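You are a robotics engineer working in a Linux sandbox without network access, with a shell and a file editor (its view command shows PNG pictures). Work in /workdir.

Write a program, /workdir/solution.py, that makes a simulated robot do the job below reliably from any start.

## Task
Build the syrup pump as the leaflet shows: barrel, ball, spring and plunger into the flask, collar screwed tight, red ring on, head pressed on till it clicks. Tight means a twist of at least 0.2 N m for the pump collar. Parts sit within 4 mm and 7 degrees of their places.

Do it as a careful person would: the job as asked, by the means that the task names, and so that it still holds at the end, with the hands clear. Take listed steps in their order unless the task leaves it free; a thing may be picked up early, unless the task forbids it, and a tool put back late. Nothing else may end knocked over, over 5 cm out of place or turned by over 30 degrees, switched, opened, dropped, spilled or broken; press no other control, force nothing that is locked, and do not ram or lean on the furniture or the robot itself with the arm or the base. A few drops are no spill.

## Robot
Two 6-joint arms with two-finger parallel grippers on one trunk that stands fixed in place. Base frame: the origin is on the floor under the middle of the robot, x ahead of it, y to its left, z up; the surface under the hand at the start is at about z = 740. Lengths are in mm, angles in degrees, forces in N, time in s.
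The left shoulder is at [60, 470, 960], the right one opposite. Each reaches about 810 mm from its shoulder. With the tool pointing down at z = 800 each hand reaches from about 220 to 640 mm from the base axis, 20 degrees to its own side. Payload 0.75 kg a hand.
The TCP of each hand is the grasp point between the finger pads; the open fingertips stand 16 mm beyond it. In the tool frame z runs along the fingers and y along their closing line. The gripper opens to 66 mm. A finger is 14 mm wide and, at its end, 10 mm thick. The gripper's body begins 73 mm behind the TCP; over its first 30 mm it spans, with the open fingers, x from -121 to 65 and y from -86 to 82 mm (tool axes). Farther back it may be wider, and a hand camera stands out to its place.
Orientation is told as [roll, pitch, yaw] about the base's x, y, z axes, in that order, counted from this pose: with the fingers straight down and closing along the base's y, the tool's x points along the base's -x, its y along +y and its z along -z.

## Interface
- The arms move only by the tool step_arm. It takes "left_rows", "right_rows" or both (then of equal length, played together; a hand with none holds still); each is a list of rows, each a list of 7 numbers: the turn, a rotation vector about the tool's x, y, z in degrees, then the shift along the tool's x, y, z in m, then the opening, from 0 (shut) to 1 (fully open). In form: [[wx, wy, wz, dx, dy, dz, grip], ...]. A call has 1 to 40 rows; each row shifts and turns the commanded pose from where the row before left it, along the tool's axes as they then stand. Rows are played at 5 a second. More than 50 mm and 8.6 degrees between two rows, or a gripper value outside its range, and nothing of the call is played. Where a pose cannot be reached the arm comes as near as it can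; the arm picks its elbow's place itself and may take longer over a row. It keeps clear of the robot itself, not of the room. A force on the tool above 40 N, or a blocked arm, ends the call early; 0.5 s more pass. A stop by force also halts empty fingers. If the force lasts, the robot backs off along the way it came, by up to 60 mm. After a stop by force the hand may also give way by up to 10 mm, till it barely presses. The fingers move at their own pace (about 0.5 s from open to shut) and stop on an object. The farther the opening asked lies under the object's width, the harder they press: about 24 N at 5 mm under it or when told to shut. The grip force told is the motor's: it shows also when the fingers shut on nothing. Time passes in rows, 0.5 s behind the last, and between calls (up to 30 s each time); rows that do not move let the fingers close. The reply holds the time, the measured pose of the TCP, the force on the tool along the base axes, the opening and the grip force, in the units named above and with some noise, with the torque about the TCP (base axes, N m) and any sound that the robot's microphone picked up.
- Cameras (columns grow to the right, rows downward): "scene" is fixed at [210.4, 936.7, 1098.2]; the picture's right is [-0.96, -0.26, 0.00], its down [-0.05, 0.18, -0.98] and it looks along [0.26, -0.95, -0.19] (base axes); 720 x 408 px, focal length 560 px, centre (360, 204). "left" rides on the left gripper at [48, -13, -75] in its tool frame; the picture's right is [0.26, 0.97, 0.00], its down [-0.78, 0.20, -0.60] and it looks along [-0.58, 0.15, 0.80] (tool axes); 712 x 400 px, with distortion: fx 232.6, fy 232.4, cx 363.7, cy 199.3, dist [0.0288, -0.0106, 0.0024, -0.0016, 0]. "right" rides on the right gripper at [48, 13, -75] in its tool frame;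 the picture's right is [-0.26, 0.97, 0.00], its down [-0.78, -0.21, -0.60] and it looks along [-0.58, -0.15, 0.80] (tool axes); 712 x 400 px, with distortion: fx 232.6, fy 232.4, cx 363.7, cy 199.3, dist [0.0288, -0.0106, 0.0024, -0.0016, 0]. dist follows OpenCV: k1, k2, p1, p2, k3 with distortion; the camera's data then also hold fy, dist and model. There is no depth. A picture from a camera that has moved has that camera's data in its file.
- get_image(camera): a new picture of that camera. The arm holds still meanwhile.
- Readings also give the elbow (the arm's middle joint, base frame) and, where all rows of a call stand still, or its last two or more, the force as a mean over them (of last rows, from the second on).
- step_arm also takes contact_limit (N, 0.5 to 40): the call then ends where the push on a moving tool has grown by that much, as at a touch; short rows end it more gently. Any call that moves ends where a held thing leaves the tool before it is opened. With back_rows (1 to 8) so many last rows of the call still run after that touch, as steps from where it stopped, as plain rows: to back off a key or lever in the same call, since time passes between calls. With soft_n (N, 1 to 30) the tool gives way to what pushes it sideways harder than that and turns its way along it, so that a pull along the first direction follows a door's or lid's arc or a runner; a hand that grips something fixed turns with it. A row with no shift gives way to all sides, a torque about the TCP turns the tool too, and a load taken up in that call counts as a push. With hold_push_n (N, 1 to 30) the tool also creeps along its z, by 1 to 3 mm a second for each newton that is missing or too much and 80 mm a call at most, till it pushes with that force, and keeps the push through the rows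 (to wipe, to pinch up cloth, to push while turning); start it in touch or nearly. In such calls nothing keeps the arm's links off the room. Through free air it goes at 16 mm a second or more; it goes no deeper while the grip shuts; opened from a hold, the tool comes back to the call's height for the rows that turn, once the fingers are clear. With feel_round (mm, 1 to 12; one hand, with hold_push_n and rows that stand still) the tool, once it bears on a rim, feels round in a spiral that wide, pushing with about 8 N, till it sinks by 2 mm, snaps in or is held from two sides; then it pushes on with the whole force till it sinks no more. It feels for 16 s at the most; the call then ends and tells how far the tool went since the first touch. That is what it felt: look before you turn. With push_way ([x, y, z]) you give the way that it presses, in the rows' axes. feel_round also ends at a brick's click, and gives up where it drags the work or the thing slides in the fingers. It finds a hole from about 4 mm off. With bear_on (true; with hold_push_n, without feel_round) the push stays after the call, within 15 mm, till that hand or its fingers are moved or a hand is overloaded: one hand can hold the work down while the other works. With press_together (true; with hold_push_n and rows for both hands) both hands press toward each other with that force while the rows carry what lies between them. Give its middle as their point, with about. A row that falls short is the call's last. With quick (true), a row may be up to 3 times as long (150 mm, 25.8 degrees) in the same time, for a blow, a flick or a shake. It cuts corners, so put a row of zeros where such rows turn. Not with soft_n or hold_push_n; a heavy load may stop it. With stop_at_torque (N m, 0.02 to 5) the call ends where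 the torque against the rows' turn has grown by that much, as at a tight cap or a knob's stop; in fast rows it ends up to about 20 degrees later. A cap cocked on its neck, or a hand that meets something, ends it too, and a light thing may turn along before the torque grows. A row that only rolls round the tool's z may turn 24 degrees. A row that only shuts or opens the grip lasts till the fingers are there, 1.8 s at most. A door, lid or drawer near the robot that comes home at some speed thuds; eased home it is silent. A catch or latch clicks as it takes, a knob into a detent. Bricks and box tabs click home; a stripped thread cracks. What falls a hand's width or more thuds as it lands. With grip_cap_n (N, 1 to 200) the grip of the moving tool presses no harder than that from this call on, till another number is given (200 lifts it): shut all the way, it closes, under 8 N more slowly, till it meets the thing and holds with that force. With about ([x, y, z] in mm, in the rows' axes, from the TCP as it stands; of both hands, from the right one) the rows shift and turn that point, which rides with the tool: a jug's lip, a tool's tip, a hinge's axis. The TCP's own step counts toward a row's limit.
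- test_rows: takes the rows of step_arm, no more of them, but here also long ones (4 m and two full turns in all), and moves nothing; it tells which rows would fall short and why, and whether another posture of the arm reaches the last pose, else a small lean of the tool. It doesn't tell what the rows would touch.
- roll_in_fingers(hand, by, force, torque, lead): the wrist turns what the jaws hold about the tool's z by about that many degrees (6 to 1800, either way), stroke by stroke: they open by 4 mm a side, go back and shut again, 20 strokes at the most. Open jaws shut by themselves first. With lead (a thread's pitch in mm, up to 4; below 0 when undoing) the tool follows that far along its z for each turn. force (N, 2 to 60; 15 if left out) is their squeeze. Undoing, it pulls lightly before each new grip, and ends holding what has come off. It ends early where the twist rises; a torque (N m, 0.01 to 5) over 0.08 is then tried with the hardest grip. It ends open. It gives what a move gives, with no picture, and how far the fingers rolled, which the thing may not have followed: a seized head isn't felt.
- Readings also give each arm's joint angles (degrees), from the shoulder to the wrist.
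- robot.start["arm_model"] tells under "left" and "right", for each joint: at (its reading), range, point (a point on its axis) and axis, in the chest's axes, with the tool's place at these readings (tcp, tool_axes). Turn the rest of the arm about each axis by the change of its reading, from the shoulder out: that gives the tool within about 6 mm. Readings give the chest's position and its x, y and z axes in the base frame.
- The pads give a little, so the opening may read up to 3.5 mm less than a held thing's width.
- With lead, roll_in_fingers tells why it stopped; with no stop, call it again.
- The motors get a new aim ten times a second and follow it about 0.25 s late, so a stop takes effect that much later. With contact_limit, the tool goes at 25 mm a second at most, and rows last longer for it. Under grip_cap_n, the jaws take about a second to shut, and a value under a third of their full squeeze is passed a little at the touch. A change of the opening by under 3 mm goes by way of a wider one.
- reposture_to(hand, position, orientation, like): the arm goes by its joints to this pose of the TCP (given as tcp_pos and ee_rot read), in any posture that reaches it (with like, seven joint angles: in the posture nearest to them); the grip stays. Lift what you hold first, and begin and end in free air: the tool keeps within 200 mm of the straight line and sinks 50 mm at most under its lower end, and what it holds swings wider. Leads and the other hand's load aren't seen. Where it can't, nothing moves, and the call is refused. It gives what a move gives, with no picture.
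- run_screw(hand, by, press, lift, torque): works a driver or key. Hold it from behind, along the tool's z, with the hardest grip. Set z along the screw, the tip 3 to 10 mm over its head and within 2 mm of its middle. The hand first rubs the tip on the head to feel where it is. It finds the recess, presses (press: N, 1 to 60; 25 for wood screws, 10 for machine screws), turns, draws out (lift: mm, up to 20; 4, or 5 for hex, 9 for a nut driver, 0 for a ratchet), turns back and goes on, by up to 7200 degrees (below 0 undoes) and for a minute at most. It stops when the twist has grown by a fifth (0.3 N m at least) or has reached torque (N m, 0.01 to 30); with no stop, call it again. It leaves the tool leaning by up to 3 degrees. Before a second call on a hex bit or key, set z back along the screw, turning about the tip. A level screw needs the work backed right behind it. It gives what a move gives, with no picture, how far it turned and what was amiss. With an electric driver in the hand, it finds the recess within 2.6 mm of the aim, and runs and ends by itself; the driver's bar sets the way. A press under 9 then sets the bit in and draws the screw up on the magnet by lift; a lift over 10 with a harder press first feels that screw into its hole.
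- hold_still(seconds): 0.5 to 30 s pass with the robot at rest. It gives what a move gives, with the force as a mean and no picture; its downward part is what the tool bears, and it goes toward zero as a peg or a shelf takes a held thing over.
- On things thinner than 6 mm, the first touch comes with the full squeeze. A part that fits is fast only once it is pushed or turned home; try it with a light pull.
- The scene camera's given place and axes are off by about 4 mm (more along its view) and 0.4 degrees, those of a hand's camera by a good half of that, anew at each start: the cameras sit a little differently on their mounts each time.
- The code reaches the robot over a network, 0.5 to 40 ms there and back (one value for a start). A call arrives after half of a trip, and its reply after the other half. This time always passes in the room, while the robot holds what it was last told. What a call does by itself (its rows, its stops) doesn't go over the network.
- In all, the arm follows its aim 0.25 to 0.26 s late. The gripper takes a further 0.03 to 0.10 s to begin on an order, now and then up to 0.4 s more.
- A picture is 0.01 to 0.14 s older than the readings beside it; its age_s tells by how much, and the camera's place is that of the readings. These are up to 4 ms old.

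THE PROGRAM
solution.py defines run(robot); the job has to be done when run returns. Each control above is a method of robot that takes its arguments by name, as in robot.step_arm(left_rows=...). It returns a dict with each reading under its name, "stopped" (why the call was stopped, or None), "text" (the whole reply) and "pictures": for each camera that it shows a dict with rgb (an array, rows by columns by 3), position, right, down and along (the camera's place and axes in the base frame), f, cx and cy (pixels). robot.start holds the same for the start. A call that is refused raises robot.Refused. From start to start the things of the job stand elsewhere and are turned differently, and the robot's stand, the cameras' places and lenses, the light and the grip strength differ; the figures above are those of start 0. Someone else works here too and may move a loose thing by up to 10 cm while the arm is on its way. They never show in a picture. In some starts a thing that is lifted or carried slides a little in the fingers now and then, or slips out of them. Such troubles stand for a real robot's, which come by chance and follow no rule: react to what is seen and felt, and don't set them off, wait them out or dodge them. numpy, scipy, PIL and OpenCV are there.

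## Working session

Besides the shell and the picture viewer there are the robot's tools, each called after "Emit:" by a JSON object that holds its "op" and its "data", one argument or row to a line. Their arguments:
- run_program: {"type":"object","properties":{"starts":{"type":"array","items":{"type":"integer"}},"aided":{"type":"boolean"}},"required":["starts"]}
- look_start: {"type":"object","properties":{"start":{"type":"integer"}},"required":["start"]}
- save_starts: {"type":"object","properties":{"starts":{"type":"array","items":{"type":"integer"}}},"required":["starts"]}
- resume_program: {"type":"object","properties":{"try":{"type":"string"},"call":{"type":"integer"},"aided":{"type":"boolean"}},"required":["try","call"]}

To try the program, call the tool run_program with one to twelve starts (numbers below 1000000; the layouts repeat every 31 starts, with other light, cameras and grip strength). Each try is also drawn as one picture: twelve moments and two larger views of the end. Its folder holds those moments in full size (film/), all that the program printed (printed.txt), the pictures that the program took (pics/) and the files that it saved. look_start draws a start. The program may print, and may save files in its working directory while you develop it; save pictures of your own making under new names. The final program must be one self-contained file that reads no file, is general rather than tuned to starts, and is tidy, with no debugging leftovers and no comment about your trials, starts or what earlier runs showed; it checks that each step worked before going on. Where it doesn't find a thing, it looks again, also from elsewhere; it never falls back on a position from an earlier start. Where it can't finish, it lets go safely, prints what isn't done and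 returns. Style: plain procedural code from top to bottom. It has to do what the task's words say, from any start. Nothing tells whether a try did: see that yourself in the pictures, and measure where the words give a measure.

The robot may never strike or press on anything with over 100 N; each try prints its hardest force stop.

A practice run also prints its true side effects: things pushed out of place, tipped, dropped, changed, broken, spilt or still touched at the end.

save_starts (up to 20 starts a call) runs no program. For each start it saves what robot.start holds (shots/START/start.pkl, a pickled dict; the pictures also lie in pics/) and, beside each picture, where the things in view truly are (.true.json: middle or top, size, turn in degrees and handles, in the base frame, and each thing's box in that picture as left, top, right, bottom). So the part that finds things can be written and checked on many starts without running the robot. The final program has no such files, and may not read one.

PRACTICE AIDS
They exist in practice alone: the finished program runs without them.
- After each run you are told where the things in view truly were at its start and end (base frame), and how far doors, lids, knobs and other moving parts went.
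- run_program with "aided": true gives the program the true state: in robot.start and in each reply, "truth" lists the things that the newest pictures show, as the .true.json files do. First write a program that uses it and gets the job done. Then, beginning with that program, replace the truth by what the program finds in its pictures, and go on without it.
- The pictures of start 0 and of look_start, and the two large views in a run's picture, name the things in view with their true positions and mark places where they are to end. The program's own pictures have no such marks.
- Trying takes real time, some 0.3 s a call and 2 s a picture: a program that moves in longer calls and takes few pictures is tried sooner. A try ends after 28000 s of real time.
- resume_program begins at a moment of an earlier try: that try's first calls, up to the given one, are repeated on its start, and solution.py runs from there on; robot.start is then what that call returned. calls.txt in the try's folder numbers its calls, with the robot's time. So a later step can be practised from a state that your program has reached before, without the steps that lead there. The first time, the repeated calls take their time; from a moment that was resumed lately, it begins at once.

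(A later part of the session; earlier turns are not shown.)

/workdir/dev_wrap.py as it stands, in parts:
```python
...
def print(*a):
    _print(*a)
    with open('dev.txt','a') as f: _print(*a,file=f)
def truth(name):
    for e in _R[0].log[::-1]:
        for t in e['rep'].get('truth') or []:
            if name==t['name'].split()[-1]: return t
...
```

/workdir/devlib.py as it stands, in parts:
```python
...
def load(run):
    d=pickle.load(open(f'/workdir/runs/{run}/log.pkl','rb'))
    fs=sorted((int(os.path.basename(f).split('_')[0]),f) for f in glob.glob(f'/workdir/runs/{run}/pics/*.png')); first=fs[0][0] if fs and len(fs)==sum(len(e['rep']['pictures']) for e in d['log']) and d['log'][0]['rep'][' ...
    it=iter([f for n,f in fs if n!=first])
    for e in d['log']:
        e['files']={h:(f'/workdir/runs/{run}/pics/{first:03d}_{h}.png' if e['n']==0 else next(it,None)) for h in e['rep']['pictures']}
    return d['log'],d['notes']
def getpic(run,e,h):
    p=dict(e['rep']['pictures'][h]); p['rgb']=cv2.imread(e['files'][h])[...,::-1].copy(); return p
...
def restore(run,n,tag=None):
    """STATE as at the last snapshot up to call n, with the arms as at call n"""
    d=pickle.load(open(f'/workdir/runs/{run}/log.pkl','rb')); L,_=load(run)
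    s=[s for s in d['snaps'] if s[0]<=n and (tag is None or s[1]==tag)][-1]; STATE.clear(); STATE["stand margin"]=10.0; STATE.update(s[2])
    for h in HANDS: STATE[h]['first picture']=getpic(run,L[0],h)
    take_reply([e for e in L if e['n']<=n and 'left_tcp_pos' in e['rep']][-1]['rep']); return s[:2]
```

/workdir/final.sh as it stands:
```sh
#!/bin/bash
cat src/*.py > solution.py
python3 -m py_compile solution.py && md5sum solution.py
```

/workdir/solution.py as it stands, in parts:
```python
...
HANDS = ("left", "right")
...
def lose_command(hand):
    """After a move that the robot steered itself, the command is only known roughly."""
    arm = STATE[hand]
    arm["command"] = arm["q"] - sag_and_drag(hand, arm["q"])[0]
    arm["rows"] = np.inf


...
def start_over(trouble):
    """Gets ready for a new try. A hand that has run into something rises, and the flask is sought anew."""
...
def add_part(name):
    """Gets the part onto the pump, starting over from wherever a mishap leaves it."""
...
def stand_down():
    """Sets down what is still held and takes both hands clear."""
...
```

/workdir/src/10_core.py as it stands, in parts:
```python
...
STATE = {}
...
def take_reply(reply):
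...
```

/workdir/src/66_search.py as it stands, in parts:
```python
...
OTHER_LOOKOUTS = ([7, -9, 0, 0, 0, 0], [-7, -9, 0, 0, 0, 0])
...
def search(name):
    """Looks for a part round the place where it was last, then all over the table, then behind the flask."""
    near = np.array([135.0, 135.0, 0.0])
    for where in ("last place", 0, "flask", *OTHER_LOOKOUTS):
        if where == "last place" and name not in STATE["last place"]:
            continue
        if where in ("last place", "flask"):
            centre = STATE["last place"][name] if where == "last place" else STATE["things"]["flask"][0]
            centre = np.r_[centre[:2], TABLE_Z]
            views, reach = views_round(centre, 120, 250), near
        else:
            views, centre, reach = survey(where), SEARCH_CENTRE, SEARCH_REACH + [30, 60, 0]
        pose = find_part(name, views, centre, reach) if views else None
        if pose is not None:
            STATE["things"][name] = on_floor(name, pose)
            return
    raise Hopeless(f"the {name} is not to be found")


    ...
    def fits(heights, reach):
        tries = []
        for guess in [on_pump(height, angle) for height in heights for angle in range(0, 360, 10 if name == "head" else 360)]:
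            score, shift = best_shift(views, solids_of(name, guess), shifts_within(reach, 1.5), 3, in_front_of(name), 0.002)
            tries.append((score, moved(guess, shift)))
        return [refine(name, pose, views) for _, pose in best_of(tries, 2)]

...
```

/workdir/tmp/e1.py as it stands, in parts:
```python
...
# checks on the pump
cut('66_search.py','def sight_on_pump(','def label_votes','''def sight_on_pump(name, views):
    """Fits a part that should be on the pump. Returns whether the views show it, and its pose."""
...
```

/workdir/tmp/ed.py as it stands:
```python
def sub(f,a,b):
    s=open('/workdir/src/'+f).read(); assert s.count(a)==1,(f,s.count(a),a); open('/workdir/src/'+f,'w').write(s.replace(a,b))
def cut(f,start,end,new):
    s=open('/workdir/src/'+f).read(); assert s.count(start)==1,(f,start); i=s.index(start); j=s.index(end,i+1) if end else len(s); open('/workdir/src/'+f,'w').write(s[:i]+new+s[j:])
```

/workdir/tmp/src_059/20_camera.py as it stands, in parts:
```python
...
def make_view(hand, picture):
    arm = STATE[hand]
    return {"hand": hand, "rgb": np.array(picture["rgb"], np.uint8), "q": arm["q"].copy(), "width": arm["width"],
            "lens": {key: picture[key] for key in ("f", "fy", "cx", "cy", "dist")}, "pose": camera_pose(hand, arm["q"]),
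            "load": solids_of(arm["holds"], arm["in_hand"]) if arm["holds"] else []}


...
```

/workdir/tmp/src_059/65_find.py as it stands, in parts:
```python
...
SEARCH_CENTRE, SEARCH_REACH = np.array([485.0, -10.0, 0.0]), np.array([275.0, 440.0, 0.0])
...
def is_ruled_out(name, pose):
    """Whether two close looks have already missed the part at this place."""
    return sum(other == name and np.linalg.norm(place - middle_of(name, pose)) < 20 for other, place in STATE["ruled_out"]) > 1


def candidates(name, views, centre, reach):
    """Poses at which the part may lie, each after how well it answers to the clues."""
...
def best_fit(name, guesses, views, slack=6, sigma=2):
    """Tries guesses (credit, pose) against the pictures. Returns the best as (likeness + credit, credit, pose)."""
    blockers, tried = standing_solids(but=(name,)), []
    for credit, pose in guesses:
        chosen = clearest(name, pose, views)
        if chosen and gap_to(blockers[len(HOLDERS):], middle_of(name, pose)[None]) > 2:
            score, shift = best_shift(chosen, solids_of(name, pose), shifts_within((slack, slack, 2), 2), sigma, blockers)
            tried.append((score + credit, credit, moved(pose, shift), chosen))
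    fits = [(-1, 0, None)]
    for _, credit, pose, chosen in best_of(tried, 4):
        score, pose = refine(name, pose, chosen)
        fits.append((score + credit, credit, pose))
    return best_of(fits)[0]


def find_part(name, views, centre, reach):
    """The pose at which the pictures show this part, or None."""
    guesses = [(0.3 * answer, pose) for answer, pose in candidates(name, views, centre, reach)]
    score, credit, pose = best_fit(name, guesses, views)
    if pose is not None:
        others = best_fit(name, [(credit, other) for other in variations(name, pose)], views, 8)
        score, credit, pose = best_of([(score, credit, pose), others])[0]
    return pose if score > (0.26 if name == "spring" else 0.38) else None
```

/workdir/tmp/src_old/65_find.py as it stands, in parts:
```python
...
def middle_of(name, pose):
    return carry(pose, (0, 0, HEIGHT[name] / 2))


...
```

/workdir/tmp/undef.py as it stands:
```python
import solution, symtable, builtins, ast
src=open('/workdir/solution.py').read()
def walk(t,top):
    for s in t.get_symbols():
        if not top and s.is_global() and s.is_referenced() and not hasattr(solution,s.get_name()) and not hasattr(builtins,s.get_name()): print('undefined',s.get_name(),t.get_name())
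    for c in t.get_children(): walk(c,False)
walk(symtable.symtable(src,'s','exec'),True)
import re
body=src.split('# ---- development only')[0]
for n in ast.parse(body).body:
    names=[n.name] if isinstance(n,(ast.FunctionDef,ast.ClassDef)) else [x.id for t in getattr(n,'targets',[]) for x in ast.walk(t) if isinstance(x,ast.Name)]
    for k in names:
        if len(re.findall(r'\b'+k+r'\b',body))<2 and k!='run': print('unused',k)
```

View /workdir/tmp/a.png

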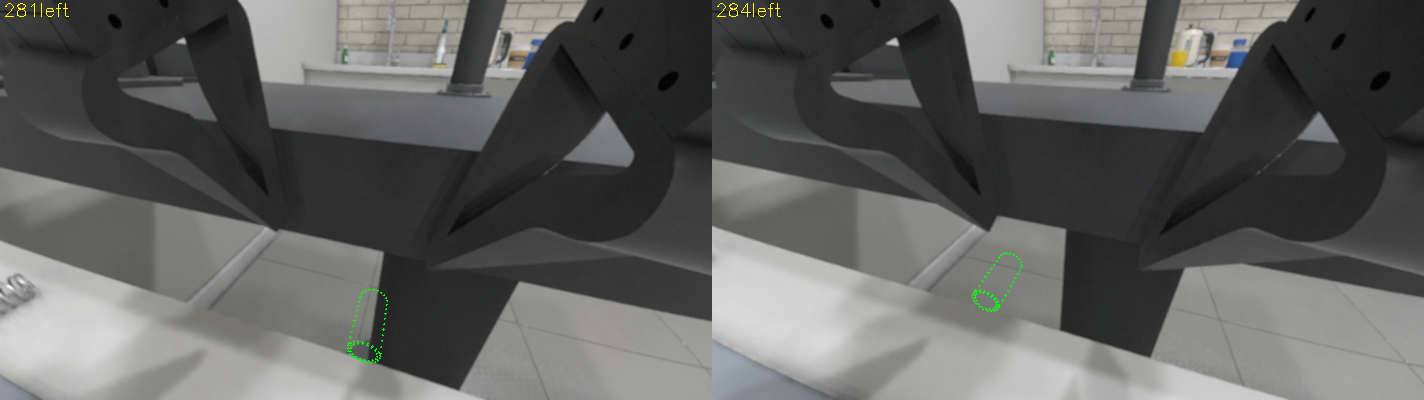

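```bash
cd /workdir && cat > tmp/e.py <<'EOF'
from ed import *
sub('65_find.py','''        fits.append((score + credit, credit, pose))
''','''        if not is_ruled_out(name, pose):
            fits.append((score + credit, credit, pose))
''')
EOF
cd tmp && python3 e.py && cd .. && cat > tmp/t2.py <<'EOF'
from devlib import *
import devlib
run='060_start213'; L,N=load(run)
def V(a,b):
    out=[]
    for e in L:
        if a<e['n']<=b and e['name']=='get_image':
            h=e['kw']['camera']; take_reply([x for x in L if x['n']<=e['n'] and 'left_tcp_pos' in x['rep']][-1]['rep']); v=make_view(h,getpic(run,e,h)); v['n']=e['n']; out.append(v)
    return out
for a,b in ((198,275),(372,448),(545,621)):
    print(restore(run,a,'search spring'),[(n,p.round()) for n,p in STATE['ruled_out']])
    views=V(a,b); print([(v['n'],v['hand'][0]) for v in views])
    sv=views[-16:]
    c=candidates('spring',sv,SEARCH_CENTRE,SEARCH_REACH+[30,60,0]); print([(round(x,2),middle_of('spring',p).round()) for x,p in c[:8]])
    g=[(0.3*x,p) for x,p in c]; r=best_fit('spring',g,sv); print(r[:2],r[2] and middle_of('spring',r[2]))
    g=[(cr,p) for cr,p in g if np.linalg.norm(middle_of('spring',p)-[256,-269,747])<25]; r=best_fit('spring',g,sv); print(' true:',len(g),r[:2],r[2] and middle_of('spring',r[2]))
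    p=find_part('spring',sv,SEARCH_CENTRE,SEARCH_REACH+[30,60,0]); print('->',p and middle_of('spring',p))
EOF
./py tmp/t2.py
```

```text
(198, 'search spring') [('spring', array([208., -82., 748.]))]
[(203, 'r'), (207, 'r'), (210, 'r'), (213, 'r'), (216, 'r'), (219, 'r'), (224, 'l'), (227, 'l'), (230, 'l'), (234, 'l'), (237, 'l'), (240, 'l'), (243, 'l'), (246, 'l'), (252, 'r'), (255, 'r'), (258, 'r'), (261, 'r'), (264, 'r'), (267, 'r'), (271, 'r'), (274, 'r')]
[(0.41, array([ 257., -272.,  748.])), (0.4, array([ 247., -268.,  755.])), (0.4, array([ 257., -274.,  748.])), (0.4, array([ 253., -272.,  748.])), (0.4, array([ 255., -272.,  748.])), (0.29, array([617., -94., 755.])), (0.28, array([ 589., -192.,  763.])), (0.28, array([ 593., -190.,  756.]))]
(np.float64(0.34728187467522453), 0.05628995597362518) [208.44 -82.04 744.76]
 true: 7 (np.float64(0.24678640712659528), 0.12112407982349395) [ 252.   -273.05  753.14]
-> [208.44 -82.04 744.76]
(372, 'search spring') [('spring', array([208., -82., 748.])), ('spring', array([208., -82., 748.])), ('spring', array([209., -82., 748.]))]
[(377, 'r'), (380, 'r'), (383, 'r'), (386, 'r'), (390, 'r'), (393, 'r'), (398, 'l'), (401, 'l'), (404, 'l'), (408, 'l'), (411, 'l'), (414, 'l'), (417, 'l'), (420, 'l'), (425, 'r'), (428, 'r'), (432, 'r'), (435, 'r'), (438, 'r'), (441, 'r'), (444, 'r'), (447, 'r')]
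[(0.44, array([ 257., -272.,  748.])), (0.44, array([ 257., -274.,  748.])), (0.43, array([ 253., -272.,  748.])), (0.43, array([ 257., -272.,  748.])), (0.4, array([ 251., -268.,  755.])), (0.3, array([617., -94., 755.])), (0.29, array([ 589., -192.,  763.])), (0.28, array([ 593., -192.,  756.]))]
(np.float64(0.2511142456011657), 0.12039606571197509) [ 256.87 -273.83  758.  ]
 true: 5 (np.float64(0.2511142456011657), 0.12039606571197509) [ 256.87 -273.83  758.  ]
-> None
(545, 'search spring') [('spring', array([208., -82., 748.])), ('spring', array([208., -82., 748.])), ('spring', array([209., -82., 748.])), ('spring', array([209., -82., 748.])), ('spring', array([209., -75., 748.]))]
[(549, 'r'), (552, 'r'), (555, 'r'), (558, 'r'), (561, 'r'), (565, 'r'), (571, 'l'), (574, 'l'), (577, 'l'), (580, 'l'), (583, 'l'), (586, 'l'), (589, 'l'), (593, 'l'), (598, 'r'), (601, 'r'), (605, 'r'), (608, 'r'), (611, 'r'), (614, 'r'), (617, 'r'), (620, 'r')]
[(0.41, array([ 247., -268.,  755.])), (0.39, array([ 257., -272.,  748.])), (0.39, array([ 245., -272.,  748.])), (0.39, array([ 257., -272.,  748.])), (0.38, array([ 245., -272.,  748.])), (0.38, array([ 255., -272.,  748.])), (0.29, array([617., -96., 755.])), (0.28, array([ 593., -192.,  756.]))]
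(np.float64(0.2772228355878813), 0.11715942621231079) [ 247.53 -280.54  744.14]
 true: 9 (np.float64(0.2772228355878813), 0.11715942621231079) [ 247.53 -280.54  744.14]
-> [ 247.53 -280.54  744.14]
```

```bash
cd /workdir && cat > tmp/e.py <<'EOF'
from ed import *
sub('65_find.py','''def find_part(name, views, centre, reach):
    """The pose at which the pictures show this part, or None."""''','''def find_part(name, views, centre, reach, lenient=False):
    """The pose at which the pictures show this part, or None. If lenient, a fainter likeness will do."""''')
sub('65_find.py','''    return pose if score > (0.26 if name == "spring" else 0.38) else None''','''    return pose if score + 0.07 * lenient > (0.26 if name == "spring" else 0.38) else None''')
sub('66_search.py','''find_part(name, views, centre, reach) if views else None''','''find_part(name, views, centre, reach, where in OTHER_LOOKOUTS) if views else None''')
EOF
cd tmp && python3 e.py && cd .. && python3 tmp/undef.py; head -30 runs/060_start2000/dev.txt | cut -c1-150; python3 - <<'EOF'
import pickle
d=pickle.load(open('/workdir/runs/060_start2000/log.pkl','rb'))
print([(s[0],s[1]) for s in d['snaps']][:10])
EOF
sed -n 96,104p runs/059_start2000/calls.txt; sed -n 96,108p runs/060_start2000/calls.txt
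```

```text
[70 80s] found {'flask': [405.0, 140.0, 815.0], 'ring': [302.0, -70.0, 755.0], 'ball': [360.0, -109.0, 754.0], 'collar': [311.0, -182.0, 758.0], 'head
[70 80s] == add barrel
[71 110s] come over right
[78 119s] sight barrel moved [-0.97  0.93  0.16] ax [0.5  0.86 0.06] like 0.45
[78 119s] grip right cost 7.2 gap 21.0 pinch (108, 23.5) tilt 0
[82 126s] settle left [0.64 1.17 0.64]
[87 132s] load barrel like 0.36 d [-0.5  -0.13 -0.55] lean 86.7>86.5 y -0.1 w 22.3 <err [ 0.4 -3.5 -0.3] tilt 86/86>
[87 132s] took barrel [('right', 22.3, 23.5)]
[87 132s] put down right
[90 142s] load barrel like 0.34 d [-0.02 -0.04  0.03] lean 86.5>86.4 y -0.3 w 22.3 <err [ 2.3 -1.7  1.1] tilt 86/86>
[94 148s] let go barrel held at [0.46 0.88 0.57] F [2.1, 3.1, -0.8]
[99 159s] come over left
[108 168s] sight barrel moved [-0.47  0.2   0.01] ax [-0.77 -0.64  0.06] like 0.44
[108 168s] grip left cost 2.1 gap 18.0 pinch (108, 23.5) tilt 5
[116 181s] load barrel like 0.41 d [-0.66  0.15 -0.37] lean 81.5>81.5 y 0.4 w 22.4 <err [ 1.8 -2.2 -0.3] tilt 86/86>
[116 181s] took barrel [('left', 22.4, 22.5)]
[116 181s] put on barrel lean 81 angle 30 end 53
[123 194s] load barrel like 0.42 d [-2.45 -0.1   0.2 ] lean 81.5>81.1 y -0.0 w 22.4 <err [ 2.6 -2.2  2.2] tilt 0/0>
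[123 194s] pump True d [-1.23 -1.82 -0.11] like 0.53 
[139 215s] load barrel like 0.34 d [-2.02 -0.3   0.72] lean 81.1>80.9 y 0.8 w 22.4 <err [ 2.4 -2.   0.5] tilt 1/0>
[139 215s] let go barrel held at [ 0.6   0.82 34.64] F [-1.3, 3.5, 5.0]
[149 225s] pump True d [0.39 0.23 0.75] like 0.48 
[149 225s] on pump barrel True at [ 0.21 -1.2  14.81] tilt 0.5 yaw -0.0 like 0.55 <true d[0. 1.] low 15.0 tilt 0 relyaw -102>
the barrel is in place
[149 225s] == add ball
[150 227s] come over left
[160 245s] sight ball moved [ 0.18 -0.8  -0.91] ax [-0.  0.  1.] like 0.47
[160 245s] grip left cost 4.7 gap 30.0 pinch (6, 12) tilt 25
[167 254s] settle left [ 0.21 -1.43  0.86]
[171 257s] load ball like 0.33 d [-1.23  0.07  0.  ] lean -24.4>-24.4 y 0.0 w 10.2 <err [ 1.7 -4.7 -1.2] tilt 1/12>
[(70, 'add barrel'), (70, 'take barrel'), (78, 'sight barrel'), (87, 'down'), (96, 'take barrel'), (108, 'sight barrel'), (116, 'put barrel'), (123, 'pump'), (149, 'pump'), (149, 'add ball')]
96 146.7 s step_arm
97 147.4 s step_arm
98 148.6 s step_arm
99 150.8 s step_arm
100 155.9 s step_arm
101 156.9 s step_arm
102 161.1 s step_arm
103 163.8 s step_arm
104 164.7 s reposture_to
96 151.7 s step_arm
97 154.0 s reposture_to
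98 157.8 s step_arm
99 158.7 s step_arm
100 162.4 s step_arm
101 163.2 s step_arm
102 163.2 s get_image
103 165.4 s step_arm
104 166.2 s step_arm
105 166.2 s get_image
106 167.8 s step_arm
107 168.5 s step_arm
108 168.5 s get_image
```

Emit:
{"op": "save_starts", "data": {
  "starts": [2000]
}}

```text
shots/2000: start.pkl, pics/000_scene.true.json, pics/000_right.true.json, pics/000_left.true.json
```

```bash
cd /workdir && cat > exp/gen3.py <<'EOF'
def _resume(robot):
    d=_pickle.load(open('/workdir/runs/060_start2000/log.pkl','rb'))
    s=[s for s in d['snaps'] if s[1]=='take barrel' and s[0]==96][0]
    STATE.clear(); STATE.update(s[2]); STATE['robot']=robot
    p=_pickle.load(open('/workdir/shots/2000/start.pkl','rb'))['pictures']
    for h in HANDS: STATE[h]['first picture']=p[h]
    take_reply(robot.start)
    print(robot.start.get('stopped'),robot.start['left_tcp_pos'],truth('flask'))
    for h in HANDS: lose_command(h)
    STATE['left']['grip']=66.0; STATE['left']['knocked']=True
    start_over('resumed at the knock')
    print(STATE['things']['flask'][0],truth('flask'))
    add_part('barrel'); print('barrel done')
    stand_down()
EOF
cat src/*.py dev_wrap.py exp/gen3.py > solution.py; python3 -m py_compile solution.py
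```

```text
(no output)
```

Emit:
{"op": "resume_program", "data": {
  "try": "059_start2000",
  "call": 102,
  "aided": true
}}

```text
start 2000: the program ran to its end; ended at 503 s after 219 calls; force stops 1, the hardest at 40 N; side effects: none; picture: runs/062_start2000/film.png
truly, at the start (base frame, mm): syrup flask middle [403.0, 142.0, 815.0], turned -151.0 degrees; pump barrel middle [559.0, -286.0, 752.0], turned 150.0 degrees; valve ball middle [359.0, -107.0, 754.0], turned -61.0 degrees; pump spring middle [414.0, -177.0, 763.0], turned 38.0 degrees; pump plunger middle [480.0, -180.0, 785.0], turned -90.0 degrees; portion ring middle [301.0, -68.0, 754.0], turned 51.0 degrees; pump collar middle [311.0, -180.0, 758.0], turned -34.0 degrees; pump head middle [471.0, -7.0, 754.0], turned 82.0 degrees; pump parts board middle [375.0, -185.0, 766.0], turned -90.0 degrees; pump leaflet middle [668.0, 75.0, 873.0], turned -90.0 degrees
truly, at the end (base frame, mm): syrup flask middle [329.0, 103.0, 815.0], turned -107.0 degrees; pump barrel middle [329.0, 104.0, 824.0], turned -75.0 degrees; valve ball middle [359.0, -107.0, 754.0], turned -61.0 degrees; pump spring middle [414.0, -177.0, 763.0], turned 38.0 degrees; pump plunger middle [480.0, -180.0, 785.0], turned -90.0 degrees; portion ring middle [301.0, -68.0, 754.0], turned 51.0 degrees; pump collar middle [311.0, -180.0, 758.0], turned -34.0 degrees; pump head middle [471.0, -7.0, 754.0], turned 82.0 degrees; pump parts board middle [375.0, -185.0, 766.0], turned -90.0 degrees
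stopped in row 15 (left hand): the force on the tool passed its limit at 40 N (the readings are from after the stop); the commanded pose is now the measured one [343.8, 23.3, 905.6] {'name': 'syrup flask', 'centre': [334.0, 62.0, 827.0], 'size': [95.0, 95.0, 150.0], 'yaw': -110.0, 'tilt': 29, 'foot_top_z': [731.0, 923.0]}
resumed at the knock
the flask was not where it had been
[330.  101.5 740. ] {'name': 'syrup flask', 'centre': [328.0, 103.0, 815.0], 'size': [95.0, 95.0, 150.0], 'yaw': -107.0, 'tilt': 0, 'foot_top_z': [740.0, 890.0]}
the left arm was stopped on its way: stopped in row 9 (left hand): the held thing left the tool; the commanded pose is now the measured one
the barrel has slipped out of the fingers
something is in the way of the left hand
barrel done
```

```bash
cd /workdir; cat runs/062_start2000/dev.txt | cut -c1-190
```

```text
stopped in row 15 (left hand): the force on the tool passed its limit at 40 N (the readings are from after the stop); the commanded pose is now the measured one [343.8, 23.3, 905.6] {'name':
resumed at the knock
[0 161s] regain
the flask was not where it had been
[57 230s] regain
[330.  101.5 740. ] {'name': 'syrup flask', 'centre': [328.0, 103.0, 815.0], 'size': [95.0, 95.0, 150.0], 'yaw': -107.0, 'tilt': 0, 'foot_top_z': [740.0, 890.0]}
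[59 236s] == add barrel
[60 240s] come over left
[69 249s] sight barrel moved [ 2.3   0.08 -0.19] ax [-0.94 -0.35  0.06] like 0.38
[69 249s] grip left cost 5.6 gap 14.0 pinch (122, 23.5) tilt 20
[77 262s] load barrel like 0.34 d [ 0.12 -0.01 -1.23] lean 66.7>66.4 y -0.1 w 22.4 <err [ 2.  -3.1 -0. ] tilt 87/86>
[77 262s] took barrel [('left', 22.4, 23.0)]
[77 262s] put on barrel lean 66 angle 225 end 39
[79 266s] !! step_arm None stopped in row 9 (left hand): the held thing left the tool; the commanded pose is now the measured one
the left arm was stopped on its way: stopped in row 9 (left hand): the held thing left the tool; the commanded pose is now the measured one
[79 266s] regain
the barrel has slipped out of the fingers
[80 268s] search barrel
[100 300s]   -> [340.48  41.65 752.75] ax[-0.98  0.17  0.05]
[102 315s] come over left
[111 324s] sight barrel moved [-13.47   0.45   0.  ] ax [-0.98  0.17  0.06] like 0.41
[111 324s] grip left cost 16.2 gap 4.8 pinch (122, 23.5) tilt 32
[112 332s] come over left
[121 341s] sight barrel moved [13.39 -1.82 -0.13] ax [-0.98  0.17  0.06] like 0.41
[121 341s] grip left cost 16.8 gap 3.4 pinch (122, 23.5) tilt 32
[135 363s] settle left [ 4.08  1.67 -1.5 ]
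something is in the way of the left hand
[135 363s] regain
[137 376s] come over left
[147 386s] sight barrel moved [-0.58 -0.2   0.23] ax [-0.98  0.17  0.07] like 0.40
[147 386s] grip left cost 16.5 gap 15.8 pinch (9, 8) tilt 5
[157 408s] load barrel like 0.44 d [0.4  0.03 0.52] lean 91.2>92.8 y -0.3 w 6.9 <err [ 1.  -2.5 -0.6] tilt 87/88>
[157 408s] took barrel [('left', 6.9, 23.5)]
[157 408s] put down left
[160 419s] load barrel like 0.42 d [-0.21  0.15  1.11] lean 92.8>98.1 y -0.2 w 6.9 <err [ 2.4 -2.1  0.7] tilt 92/93>
[164 426s] let go barrel held at [ 1.11 -0.76 -0.98] F [-1.1, 1.6, -0.3]
[174 439s] sight barrel moved [ 1.77 -1.25 -0.16] ax [-0.77  0.64  0.06] like 0.42
[174 439s] grip left cost 2.8 gap 13.9 pinch (108, 23.5) tilt 12
[182 452s] load barrel like 0.37 d [ 0.15  0.15 -1.54] lean 86.9>86.9 y 0.4 w 22.8 <err [ 3.  -2.8  0.8] tilt 87/87>
[182 452s] took barrel [('left', 22.8, 22.9)]
[182 452s] put on barrel lean 87 angle 225 end 55
[189 463s] load barrel like 0.53 d [-0.07 -0.08 -0.25] lean 86.9>86.8 y 0.3 w 22.8 <err [ 1.4 -3.4  0.2] tilt 0/0>
[189 463s] pump True d [-0.27 -0.71 -1.09] like 0.58 
[206 485s] load barrel like 0.36 d [ 0.05 -0.15 -0.14] lean 86.8>86.9 y 0.3 w 22.8 <err [ 1.3 -3.2  0.8] tilt 1/0>
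[206 485s] let go barrel held at [ 0.59  0.04 39.9 ] F [-4.5, 1.8, 2.4]
[216 496s] pump True d [ 0.34 -0.4   0.56] like 0.53 
[216 496s] on pump barrel True at [ 0.45  1.9  16.36] tilt 0.4 yaw 0.0 like 0.62 <true d[0. 1.] low 15.0 tilt 0 relyaw 32>
barrel done
[219 503s] END cpu 65
```

```bash
cd /workdir && ./final.sh && cp solution.py tmp/final_B.py && python3 tmp/undef.py && diff tmp/final_A.py solution.py | head -120
```

```text
a74db5cc628ae88f794a2e572b839802  solution.py
227c227
<                   "board": np.zeros(3), "leaflet": None, "stand margin": 10.0})
---
>                   "board": np.zeros(3), "leaflet": None, "stand margin": 10.0, "knocks": 0})
257a258
>             arm["knocked"] = bool(reply["stopped"]) and "held thing" not in reply["stopped"]
1746c1747,1748
<         fits.append((score + credit, credit, pose))
---
>         if not is_ruled_out(name, pose):
>             fits.append((score + credit, credit, pose))
1750,1751c1752,1753
< def find_part(name, views, centre, reach):
<     """The pose at which the pictures show this part, or None."""
---
> def find_part(name, views, centre, reach, lenient=False):
>     """The pose at which the pictures show this part, or None. If lenient, a fainter likeness will do."""
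1757c1759
<     return pose if score > (0.26 if name == "spring" else 0.38) else None
---
>     return pose if score + 0.07 * lenient > (0.26 if name == "spring" else 0.38) else None
1854c1856
<         pose = find_part(name, views, centre, reach) if views else None
---
>         pose = find_part(name, views, centre, reach, where in OTHER_LOOKOUTS) if views else None
1937a1940,1943
> def faces_pump(view):
>     return len(edges_seen(view, pump_solids(), unchecked_solids(), 5)[0]) > 35
> 
> 
1940,1941c1946
<     return len(edges_seen(view, pump_solids(), unchecked_solids(), 5)[0]) > 35 \
<         and best_shift([view], pump_solids(), shifts_within((8, 8, 0), 2), 2.5, unchecked_solids())[0] < 0.11
---
>     return faces_pump(view) and best_shift([view], pump_solids(), shifts_within((8, 8, 0), 2), 2.5, unchecked_solids())[0] < 0.11
1957a1963,1985
> def above_pump(hand, tool):
>     """Readings straight over this pose of the tool, or nearly so, at which hand and load are higher than the pump."""
>     top = max(pose[0][2] + profile[:, 1].max() for profile, pose in pump_solids()) - TABLE_Z
>     for lift in range(0, 400, 15):
>         q = np.clip(joints_for(hand, *moved(tool, lift * UP)), JOINT_LOW + 3, JOINT_HIGH - 3)
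>         if arm_gaps(hand, q, STATE[hand]["width"], [], load_of(hand))[1] > top + 15:
>             break
>     return q
> 
> 
> def come_over(hand, tool):
>     """Takes the open hand high over this pose; near the flask, it looks from there whether that has kept its place."""
>     blank, high, solids = blank_view(hand), above_pump(hand, tool), standing_solids()
>     near = np.linalg.norm((tool[0] - on_pump(0)[0])[:2]) < 320
>     rolled = [high + [0, 0, 0, 0, 0, roll] for roll in sorted(range(-180, 181, 20), key=abs) if near]
>     for q in [q for q in rolled if joint_margin(q) > 1 and faces_pump(dict(blank, pose=camera_pose(hand, q)))] + [high]:
>         if is_clear(hand, [q], FULL_OPEN, solids, None, 12, 12) and plan_way(hand, STATE[hand]["q"], q, FULL_OPEN, solids, None):
>             travel(hand, q)
>             if near and misses_pump(look(hand)):
>                 seek_pump()
>             return
> 
> 
2077a2106,2107
>         if np.linalg.norm(tool_pose(hand)[0] - looked_from[0]) > 130:
>             come_over(hand, looked_from)
2162a2193,2209
> def start_over(trouble):
>     """Gets ready for a new try. A hand that has run into something rises, and the flask is sought anew."""
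>     print(trouble)
>     regain()
>     knocked = [hand for hand in HANDS if STATE[hand].pop("knocked", False)]
>     STATE["knocks"] += len(knocked)
>     if STATE["knocks"] > 3:
>         raise Hopeless("the hands keep running into something")
>     try:
>         for hand in knocked:
>             travel(hand, above_pump(hand, tool_pose(hand)))
>         if knocked:
>             seek_pump()
>     except Trouble as further:
>         start_over(further)
> 
> 
2300,2301c2347
<             print(trouble)
<             regain()
---
>             start_over(trouble)
2409,2410c2455
<             print(trouble)
<             regain()
---
>             start_over(trouble)
2442,2443c2487
<             print(trouble)
<             regain()
---
>             start_over(trouble)
```

Emit:
{"op": "run_program", "data": {
  "starts": [2012,2013,2014,2015,2016,2017,2018,2019,2020,2021,2022,2023],
  "aided": false
}}

```text
start 2012: the program ran to its end; ended at 846 s after 637 calls; force stops 0; side effects: none; picture: runs/063_start2012/film.png
truly, at the start (base frame, mm): syrup flask middle [347.0, 151.0, 815.0], turned -157.0 degrees; pump barrel middle [383.0, -204.0, 760.0], turned 144.0 degrees; valve ball middle [335.0, -107.0, 754.0], turned -100.0 degrees; pump spring middle [486.0, -175.0, 763.0], turned -39.0 degrees; pump plunger middle [480.0, -130.0, 785.0], turned -90.0 degrees; portion ring middle [360.0, 35.0, 746.0], turned -18.0 degrees; pump collar middle [485.0, 115.0, 750.0], turned 116.0 degrees; pump head middle [402.0, -40.0, 762.0], turned 28.0 degrees; pump parts board middle [375.0, -135.0, 766.0], turned -90.0 degrees; pump leaflet middle [663.0, 197.0, 873.0], turned -92.0 degrees
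truly, at the end (base frame, mm): syrup flask middle [345.0, 152.0, 815.0], turned -160.0 degrees; pump plunger middle [345.0, 152.0, 906.0], turned 109.0 degrees; portion ring middle [345.0, 151.0, 903.0], turned 0.0 degrees; pump collar middle [345.0, 152.0, 886.0], turned 111.0 degrees; pump head middle [338.0, 171.0, 945.0], turned -159.0 degrees; scrap tray middle [435.0, 710.0, 755.0], turned -90.0 degrees
the barrel is in place
the ball is in place
the spring is in place
the plunger is in place
the collar is in place
the ring is in place
the head is in place

start 2013: the program ran to its end; ended at 895 s after 678 calls; force stops 0; side effects: none; picture: runs/063_start2013/film.png
truly, at the start (base frame, mm): syrup flask middle [407.0, 275.0, 815.0], turned -26.0 degrees; pump barrel middle [570.0, 25.0, 760.0], turned -70.0 degrees; valve ball middle [622.0, -158.0, 754.0], turned -101.0 degrees; pump spring middle [303.0, -151.0, 755.0], turned -145.0 degrees; pump plunger middle [587.0, -87.0, 785.0], turned -89.0 degrees; portion ring middle [444.0, 27.0, 754.0], turned 81.0 degrees; pump collar middle [566.0, -193.0, 758.0], turned 137.0 degrees; pump head middle [441.0, 124.0, 754.0], turned -102.0 degrees; pump parts board middle [482.0, -93.0, 766.0], turned -89.0 degrees; pump leaflet middle [771.0, 197.0, 873.0], turned -89.0 degrees
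truly, at the end (base frame, mm): syrup flask middle [406.0, 275.0, 815.0], turned -28.0 degrees; pump plunger middle [406.0, 275.0, 906.0], turned 22.0 degrees; portion ring middle [406.0, 275.0, 903.0], turned 105.0 degrees; pump collar middle [406.0, 275.0, 886.0], turned 170.0 degrees; pump head middle [397.0, 257.0, 945.0], turned -27.0 degrees
the barrel is in place
the ball is in place
the spring is in place
the plunger is in place
the collar is in place
the ring is in place
the head is not where it was
the head is in place

start 2014: the program ran to its end; ended at 897 s after 683 calls; force stops 0; side effects: none; picture: runs/063_start2014/film.png
truly, at the start (base frame, mm): syrup flask middle [513.0, 212.0, 815.0], turned 180.0 degrees; pump barrel middle [485.0, 113.0, 752.0], turned 108.0 degrees; valve ball middle [495.0, -84.0, 754.0], turned 9.0 degrees; pump spring middle [465.0, -185.0, 763.0], turned -40.0 degrees; pump plunger middle [630.0, -80.0, 785.0], turned -90.0 degrees; portion ring middle [592.0, 222.0, 746.0], turned -125.0 degrees; pump collar middle [514.0, -9.0, 758.0], turned 108.0 degrees; pump head middle [491.0, -266.0, 754.0], turned 86.0 degrees; pump parts board middle [525.0, -85.0, 766.0], turned -90.0 degrees
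truly, at the end (base frame, mm): syrup flask middle [513.0, 212.0, 815.0], turned 179.0 degrees; pump plunger middle [513.0, 213.0, 906.0], turned 47.0 degrees; portion ring middle [513.0, 213.0, 903.0], turned 40.0 degrees; pump collar middle [513.0, 212.0, 886.0], turned 117.0 degrees; pump head middle [514.0, 232.0, 945.0], turned 179.0 degrees
the barrel is in place
the ball is in place
the spring is in place
the plunger is in place
the collar is in place
the ring is in place
the head is in place

start 2015: the program ran to its end; ended at 886 s after 651 calls; force stops 0; side effects: none; picture: runs/063_start2015/film.png
truly, at the start (base frame, mm): syrup flask middle [575.0, 216.0, 815.0], turned -19.0 degrees; pump barrel middle [454.0, 215.0, 752.0], turned 60.0 degrees; valve ball middle [343.0, 29.0, 754.0], turned -52.0 degrees; pump spring middle [406.0, -182.0, 755.0], turned -76.0 degrees; pump plunger middle [570.0, -10.0, 785.0], turned -88.0 degrees; portion ring middle [386.0, 94.0, 754.0], turned 46.0 degrees; pump collar middle [443.0, -111.0, 758.0], turned -59.0 degrees; pump head middle [573.0, -118.0, 762.0], turned -59.0 degrees; pump parts board middle [466.0, -18.0, 766.0], turned -88.0 degrees
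truly, at the end (base frame, mm): syrup flask middle [575.0, 217.0, 815.0], turned -21.0 degrees; pump plunger middle [574.0, 217.0, 906.0], turned -119.0 degrees; portion ring middle [574.0, 217.0, 903.0], turned 72.0 degrees; pump collar middle [575.0, 217.0, 886.0], turned -26.0 degrees; pump head middle [568.0, 198.0, 945.0], turned -18.0 degrees
the barrel is in place
the ball is in place
the spring is in place
the plunger is in place
the collar is in place
the ring is in place
the head is in place

start 2016: the program ran to its end; ended at 953 s after 721 calls; force stops 0; side effects: none; picture: runs/063_start2016/film.png
truly, at the start (base frame, mm): syrup flask middle [428.0, 176.0, 815.0], turned -158.0 degrees; pump barrel middle [396.0, -93.0, 760.0], turned 36.0 degrees; valve ball middle [488.0, -104.0, 754.0], turned 58.0 degrees; pump spring middle [429.0, -281.0, 763.0], turned -130.0 degrees; pump plunger middle [480.0, -180.0, 785.0], turned -90.0 degrees; portion ring middle [276.0, 30.0, 746.0], turned 60.0 degrees; pump collar middle [493.0, 62.0, 750.0], turned -86.0 degrees; pump head middle [549.0, -232.0, 762.0], turned 96.0 degrees; pump parts board middle [375.0, -185.0, 766.0], turned -90.0 degrees; pump leaflet middle [657.0, 126.0, 873.0], turned -88.0 degrees
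truly, at the end (base frame, mm): syrup flask middle [428.0, 176.0, 815.0], turned -159.0 degrees; pump plunger middle [428.0, 176.0, 906.0], turned -27.0 degrees; portion ring middle [427.0, 176.0, 903.0], turned -172.0 degrees; pump collar middle [428.0, 176.0, 886.0], turned -98.0 degrees; pump head middle [422.0, 195.0, 945.0], turned -159.0 degrees; scrap tray middle [435.0, 660.0, 755.0], turned -90.0 degrees; pump parts board middle [375.0, -185.0, 766.0], turned -90.0 degrees
the barrel is in place
the ball is in place
the spring is in place
the plunger is in place
the collar is in place
the ring is not where it was
the ring is in place
the head is in place

start 2017: the program ran to its end; ended at 781 s after 600 calls; force stops 0; side effects: none; picture: runs/063_start2017/film.png
truly, at the start (base frame, mm): syrup flask middle [313.0, 289.0, 815.0], turned 31.0 degrees; pump barrel middle [413.0, -77.0, 760.0], turned -123.0 degrees; valve ball middle [287.0, -178.0, 754.0], turned -26.0 degrees; pump spring middle [446.0, 2.0, 763.0], turned -44.0 degrees; pump plunger middle [483.0, -61.0, 785.0], turned -94.0 degrees; portion ring middle [261.0, 175.0, 746.0], turned 98.0 degrees; pump collar middle [521.0, -152.0, 758.0], turned -108.0 degrees; pump head middle [327.0, 144.0, 754.0], turned -34.0 degrees; pump parts board middle [378.0, -57.0, 766.0], turned -94.0 degrees; pump leaflet middle [585.0, 364.0, 873.0], turned -96.0 degrees
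truly, at the end (base frame, mm): syrup flask middle [312.0, 290.0, 815.0], turned 30.0 degrees; pump plunger middle [312.0, 290.0, 906.0], turned -57.0 degrees; portion ring middle [311.0, 290.0, 903.0], turned 40.0 degrees; pump collar middle [312.0, 290.0, 886.0], turned -51.0 degrees; pump head middle [322.0, 273.0, 944.0], turned 30.0 degrees; pump leaflet middle [585.0, 364.0, 873.0], turned -96.0 degrees
the barrel is in place
the ball is in place
the spring is in place
the plunger is in place
the collar is in place
the ring is in place
the head is in place

start 2018: the program ran to its end; ended at 881 s after 656 calls; force stops 0; side effects: none; picture: runs/063_start2018/film.png
truly, at the start (base frame, mm): syrup flask middle [416.0, 280.0, 815.0], turned -86.0 degrees; pump barrel middle [622.0, 76.0, 755.0], turned 31.0 degrees; valve ball middle [560.0, -233.0, 746.0], turned 158.0 degrees; pump spring middle [306.0, -138.0, 755.0], turned 123.0 degrees; pump plunger middle [583.0, -78.0, 785.0], turned -91.0 degrees; portion ring middle [537.0, 25.0, 754.0], turned -116.0 degrees; pump collar middle [436.0, 20.0, 758.0], turned 137.0 degrees; pump head middle [612.0, 2.0, 762.0], turned 69.0 degrees; pump parts board middle [478.0, -82.0, 766.0], turned -91.0 degrees
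truly, at the end (base frame, mm): syrup flask middle [415.0, 281.0, 815.0], turned -86.0 degrees; pump plunger middle [415.0, 281.0, 906.0], turned 169.0 degrees; portion ring middle [416.0, 282.0, 903.0], turned -106.0 degrees; pump collar middle [415.0, 281.0, 886.0], turned 149.0 degrees; pump head middle [395.0, 280.0, 944.0], turned -85.0 degrees
the barrel is in place
the ball is in place
the spring is in place
the plunger is in place
the collar is in place
the ring is in place
the head is in place

start 2019: the program ran to its end; ended at 1062 s after 777 calls; force stops 0; side effects: none; picture: runs/063_start2019/film.png
truly, at the start (base frame, mm): syrup flask middle [401.0, 123.0, 815.0], turned -89.0 degrees; pump barrel middle [319.0, -206.0, 760.0], turned 60.0 degrees; valve ball middle [508.0, -146.0, 754.0], turned -78.0 degrees; pump spring middle [275.0, -289.0, 747.0], turned 0.0 degrees; pump plunger middle [480.0, -130.0, 785.0], turned -90.0 degrees; portion ring middle [303.0, -38.0, 754.0], turned -131.0 degrees; pump collar middle [405.0, -287.0, 754.0], turned -53.0 degrees; pump head middle [366.0, -121.0, 762.0], turned 124.0 degrees; pump parts board middle [375.0, -135.0, 766.0], turned -90.0 degrees; pump leaflet middle [647.0, 115.0, 873.0], turned -90.0 degrees
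truly, at the end (base frame, mm): syrup flask middle [401.0, 123.0, 815.0], turned -89.0 degrees; pump plunger middle [402.0, 122.0, 906.0], turned 134.0 degrees; portion ring middle [402.0, 123.0, 903.0], turned -105.0 degrees; pump collar middle [401.0, 123.0, 886.0], turned 112.0 degrees; pump head middle [383.0, 120.0, 945.0], turned -88.0 degrees; scrap tray middle [435.0, 710.0, 755.0], turned -90.0 degrees
the right hand is empty
the barrel has slipped out of the fingers
the barrel is in place
the ball is in place
the spring is in place
the plunger is in place
the collar is in place
the ring is in place
the head is in place

start 2020: the program ran to its end; ended at 824 s after 640 calls; force stops 0; side effects: none; picture: runs/063_start2020/film.png
truly, at the start (base frame, mm): syrup flask middle [381.0, 149.0, 815.0], turned -102.0 degrees; pump barrel middle [461.0, 7.0, 760.0], turned 21.0 degrees; valve ball middle [301.0, -45.0, 754.0], turned 72.0 degrees; pump spring middle [380.0, -258.0, 755.0], turned 99.0 degrees; pump plunger middle [530.0, -80.0, 785.0], turned -90.0 degrees; portion ring middle [480.0, 195.0, 746.0], turned 78.0 degrees; pump collar middle [471.0, -170.0, 758.0], turned 141.0 degrees; pump head middle [566.0, -251.0, 754.0], turned -54.0 degrees; pump parts board middle [425.0, -85.0, 766.0], turned -90.0 degrees; pump leaflet middle [705.0, 152.0, 873.0], turned -89.0 degrees
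truly, at the end (base frame, mm): syrup flask middle [381.0, 150.0, 815.0], turned -103.0 degrees; pump plunger middle [381.0, 150.0, 906.0], turned 141.0 degrees; portion ring middle [381.0, 149.0, 903.0], turned -29.0 degrees; pump collar middle [381.0, 150.0, 886.0], turned 142.0 degrees; pump head middle [363.0, 153.0, 945.0], turned -103.0 degrees
the barrel is in place
the ball is in place
the spring is in place
the plunger is in place
the collar is in place
the ring is in place
the head is in place

start 2021: the program ran to its end; ended at 869 s after 639 calls; force stops 0; side effects: none; picture: runs/063_start2021/film.png
truly, at the start (base frame, mm): syrup flask middle [528.0, 140.0, 815.0], turned -31.0 degrees; pump barrel middle [404.0, -56.0, 760.0], turned -152.0 degrees; valve ball middle [362.0, -36.0, 754.0], turned -19.0 degrees; pump spring middle [515.0, -116.0, 763.0], turned -85.0 degrees; pump plunger middle [536.0, -74.0, 785.0], turned -91.0 degrees; portion ring middle [339.0, 64.0, 752.0], turned 64.0 degrees; pump collar middle [364.0, -136.0, 758.0], turned 11.0 degrees; pump head middle [582.0, -218.0, 762.0], turned 71.0 degrees; pump parts board middle [431.0, -78.0, 766.0], turned -91.0 degrees
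truly, at the end (base frame, mm): syrup flask middle [530.0, 146.0, 815.0], turned -40.0 degrees; pump plunger middle [531.0, 146.0, 906.0], turned 142.0 degrees; portion ring middle [530.0, 146.0, 903.0], turned -125.0 degrees; pump collar middle [530.0, 146.0, 886.0], turned 20.0 degrees; pump head middle [518.0, 130.0, 945.0], turned -39.0 degrees
the barrel is in place
the ball is in place
the spring is in place
the plunger is in place
the collar is in place
the ring is in place
the head is in place

start 2022: the program ran to its end; ended at 802 s after 625 calls; force stops 0; side effects: none; picture: runs/063_start2022/film.png
truly, at the start (base frame, mm): syrup flask middle [466.0, 240.0, 815.0], turned 113.0 degrees; pump barrel middle [509.0, -79.0, 760.0], turned 136.0 degrees; valve ball middle [294.0, -81.0, 754.0], turned 51.0 degrees; pump spring middle [247.0, -96.0, 747.0], turned -92.0 degrees; pump plunger middle [528.0, -26.0, 785.0], turned -90.0 degrees; portion ring middle [367.0, 173.0, 746.0], turned 98.0 degrees; pump collar middle [566.0, 62.0, 758.0], turned -27.0 degrees; pump head middle [399.0, 45.0, 762.0], turned 119.0 degrees; pump parts board middle [423.0, -32.0, 766.0], turned -90.0 degrees
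truly, at the end (base frame, mm): syrup flask middle [464.0, 240.0, 815.0], turned 111.0 degrees; pump plunger middle [464.0, 240.0, 906.0], turned -49.0 degrees; portion ring middle [463.0, 240.0, 903.0], turned 178.0 degrees; pump collar middle [464.0, 240.0, 886.0], turned -43.0 degrees; pump head middle [482.0, 247.0, 945.0], turned 111.0 degrees
the barrel is in place
the ball is in place
the spring is in place
the plunger is in place
the collar is in place
the ring is in place
the head is in place

start 2023: the program ran to its end; ended at 787 s after 614 calls; force stops 0; side effects: none; picture: runs/063_start2023/film.png
truly, at the start (base frame, mm): syrup flask middle [431.0, 259.0, 815.0], turned -9.0 degrees; pump barrel middle [487.0, -133.0, 760.0], turned -99.0 degrees; valve ball middle [384.0, -48.0, 754.0], turned 76.0 degrees; pump spring middle [354.0, -83.0, 763.0], turned -168.0 degrees; pump plunger middle [530.0, -30.0, 785.0], turned -90.0 degrees; portion ring middle [431.0, 96.0, 754.0], turned -7.0 degrees; pump collar middle [363.0, -208.0, 750.0], turned -60.0 degrees; pump head middle [553.0, 74.0, 762.0], turned 90.0 degrees; pump parts board middle [425.0, -35.0, 766.0], turned -90.0 degrees; pump leaflet middle [712.0, 247.0, 873.0], turned -88.0 degrees
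truly, at the end (base frame, mm): syrup flask middle [429.0, 259.0, 815.0], turned -11.0 degrees; pump plunger middle [428.0, 259.0, 906.0], turned 164.0 degrees; portion ring middle [429.0, 260.0, 903.0], turned 4.0 degrees; pump collar middle [429.0, 259.0, 886.0], turned -40.0 degrees; pump head middle [424.0, 240.0, 944.0], turned -13.0 degrees
the barrel is in place
the ball is in place
the spring is in place
the plunger is in place
the collar is in place
the ring is in place
the head is in place
```

```bash
cd /workdir && md5sum solution.py && python3 - <<'EOF'
import cv2,numpy as np,glob
ims=[]
for st in range(2012,2024):
    im=cv2.imread(f'runs/063_start{st}/film.png')[618:980,:640]
    im=(255*(im/255.)**.8).astype(np.uint8); cv2.putText(im,str(st),(4,20),0,.7,(0,255,255),2); ims.append(cv2.resize(im,(560,317),interpolation=cv2.INTER_AREA))
cv2.imwrite('tmp/a.png',np.vstack([np.hstack(ims[k:k+3]) for k in range(0,12,3)]))
EOF
```

```text
a74db5cc628ae88f794a2e572b839802  solution.py
```

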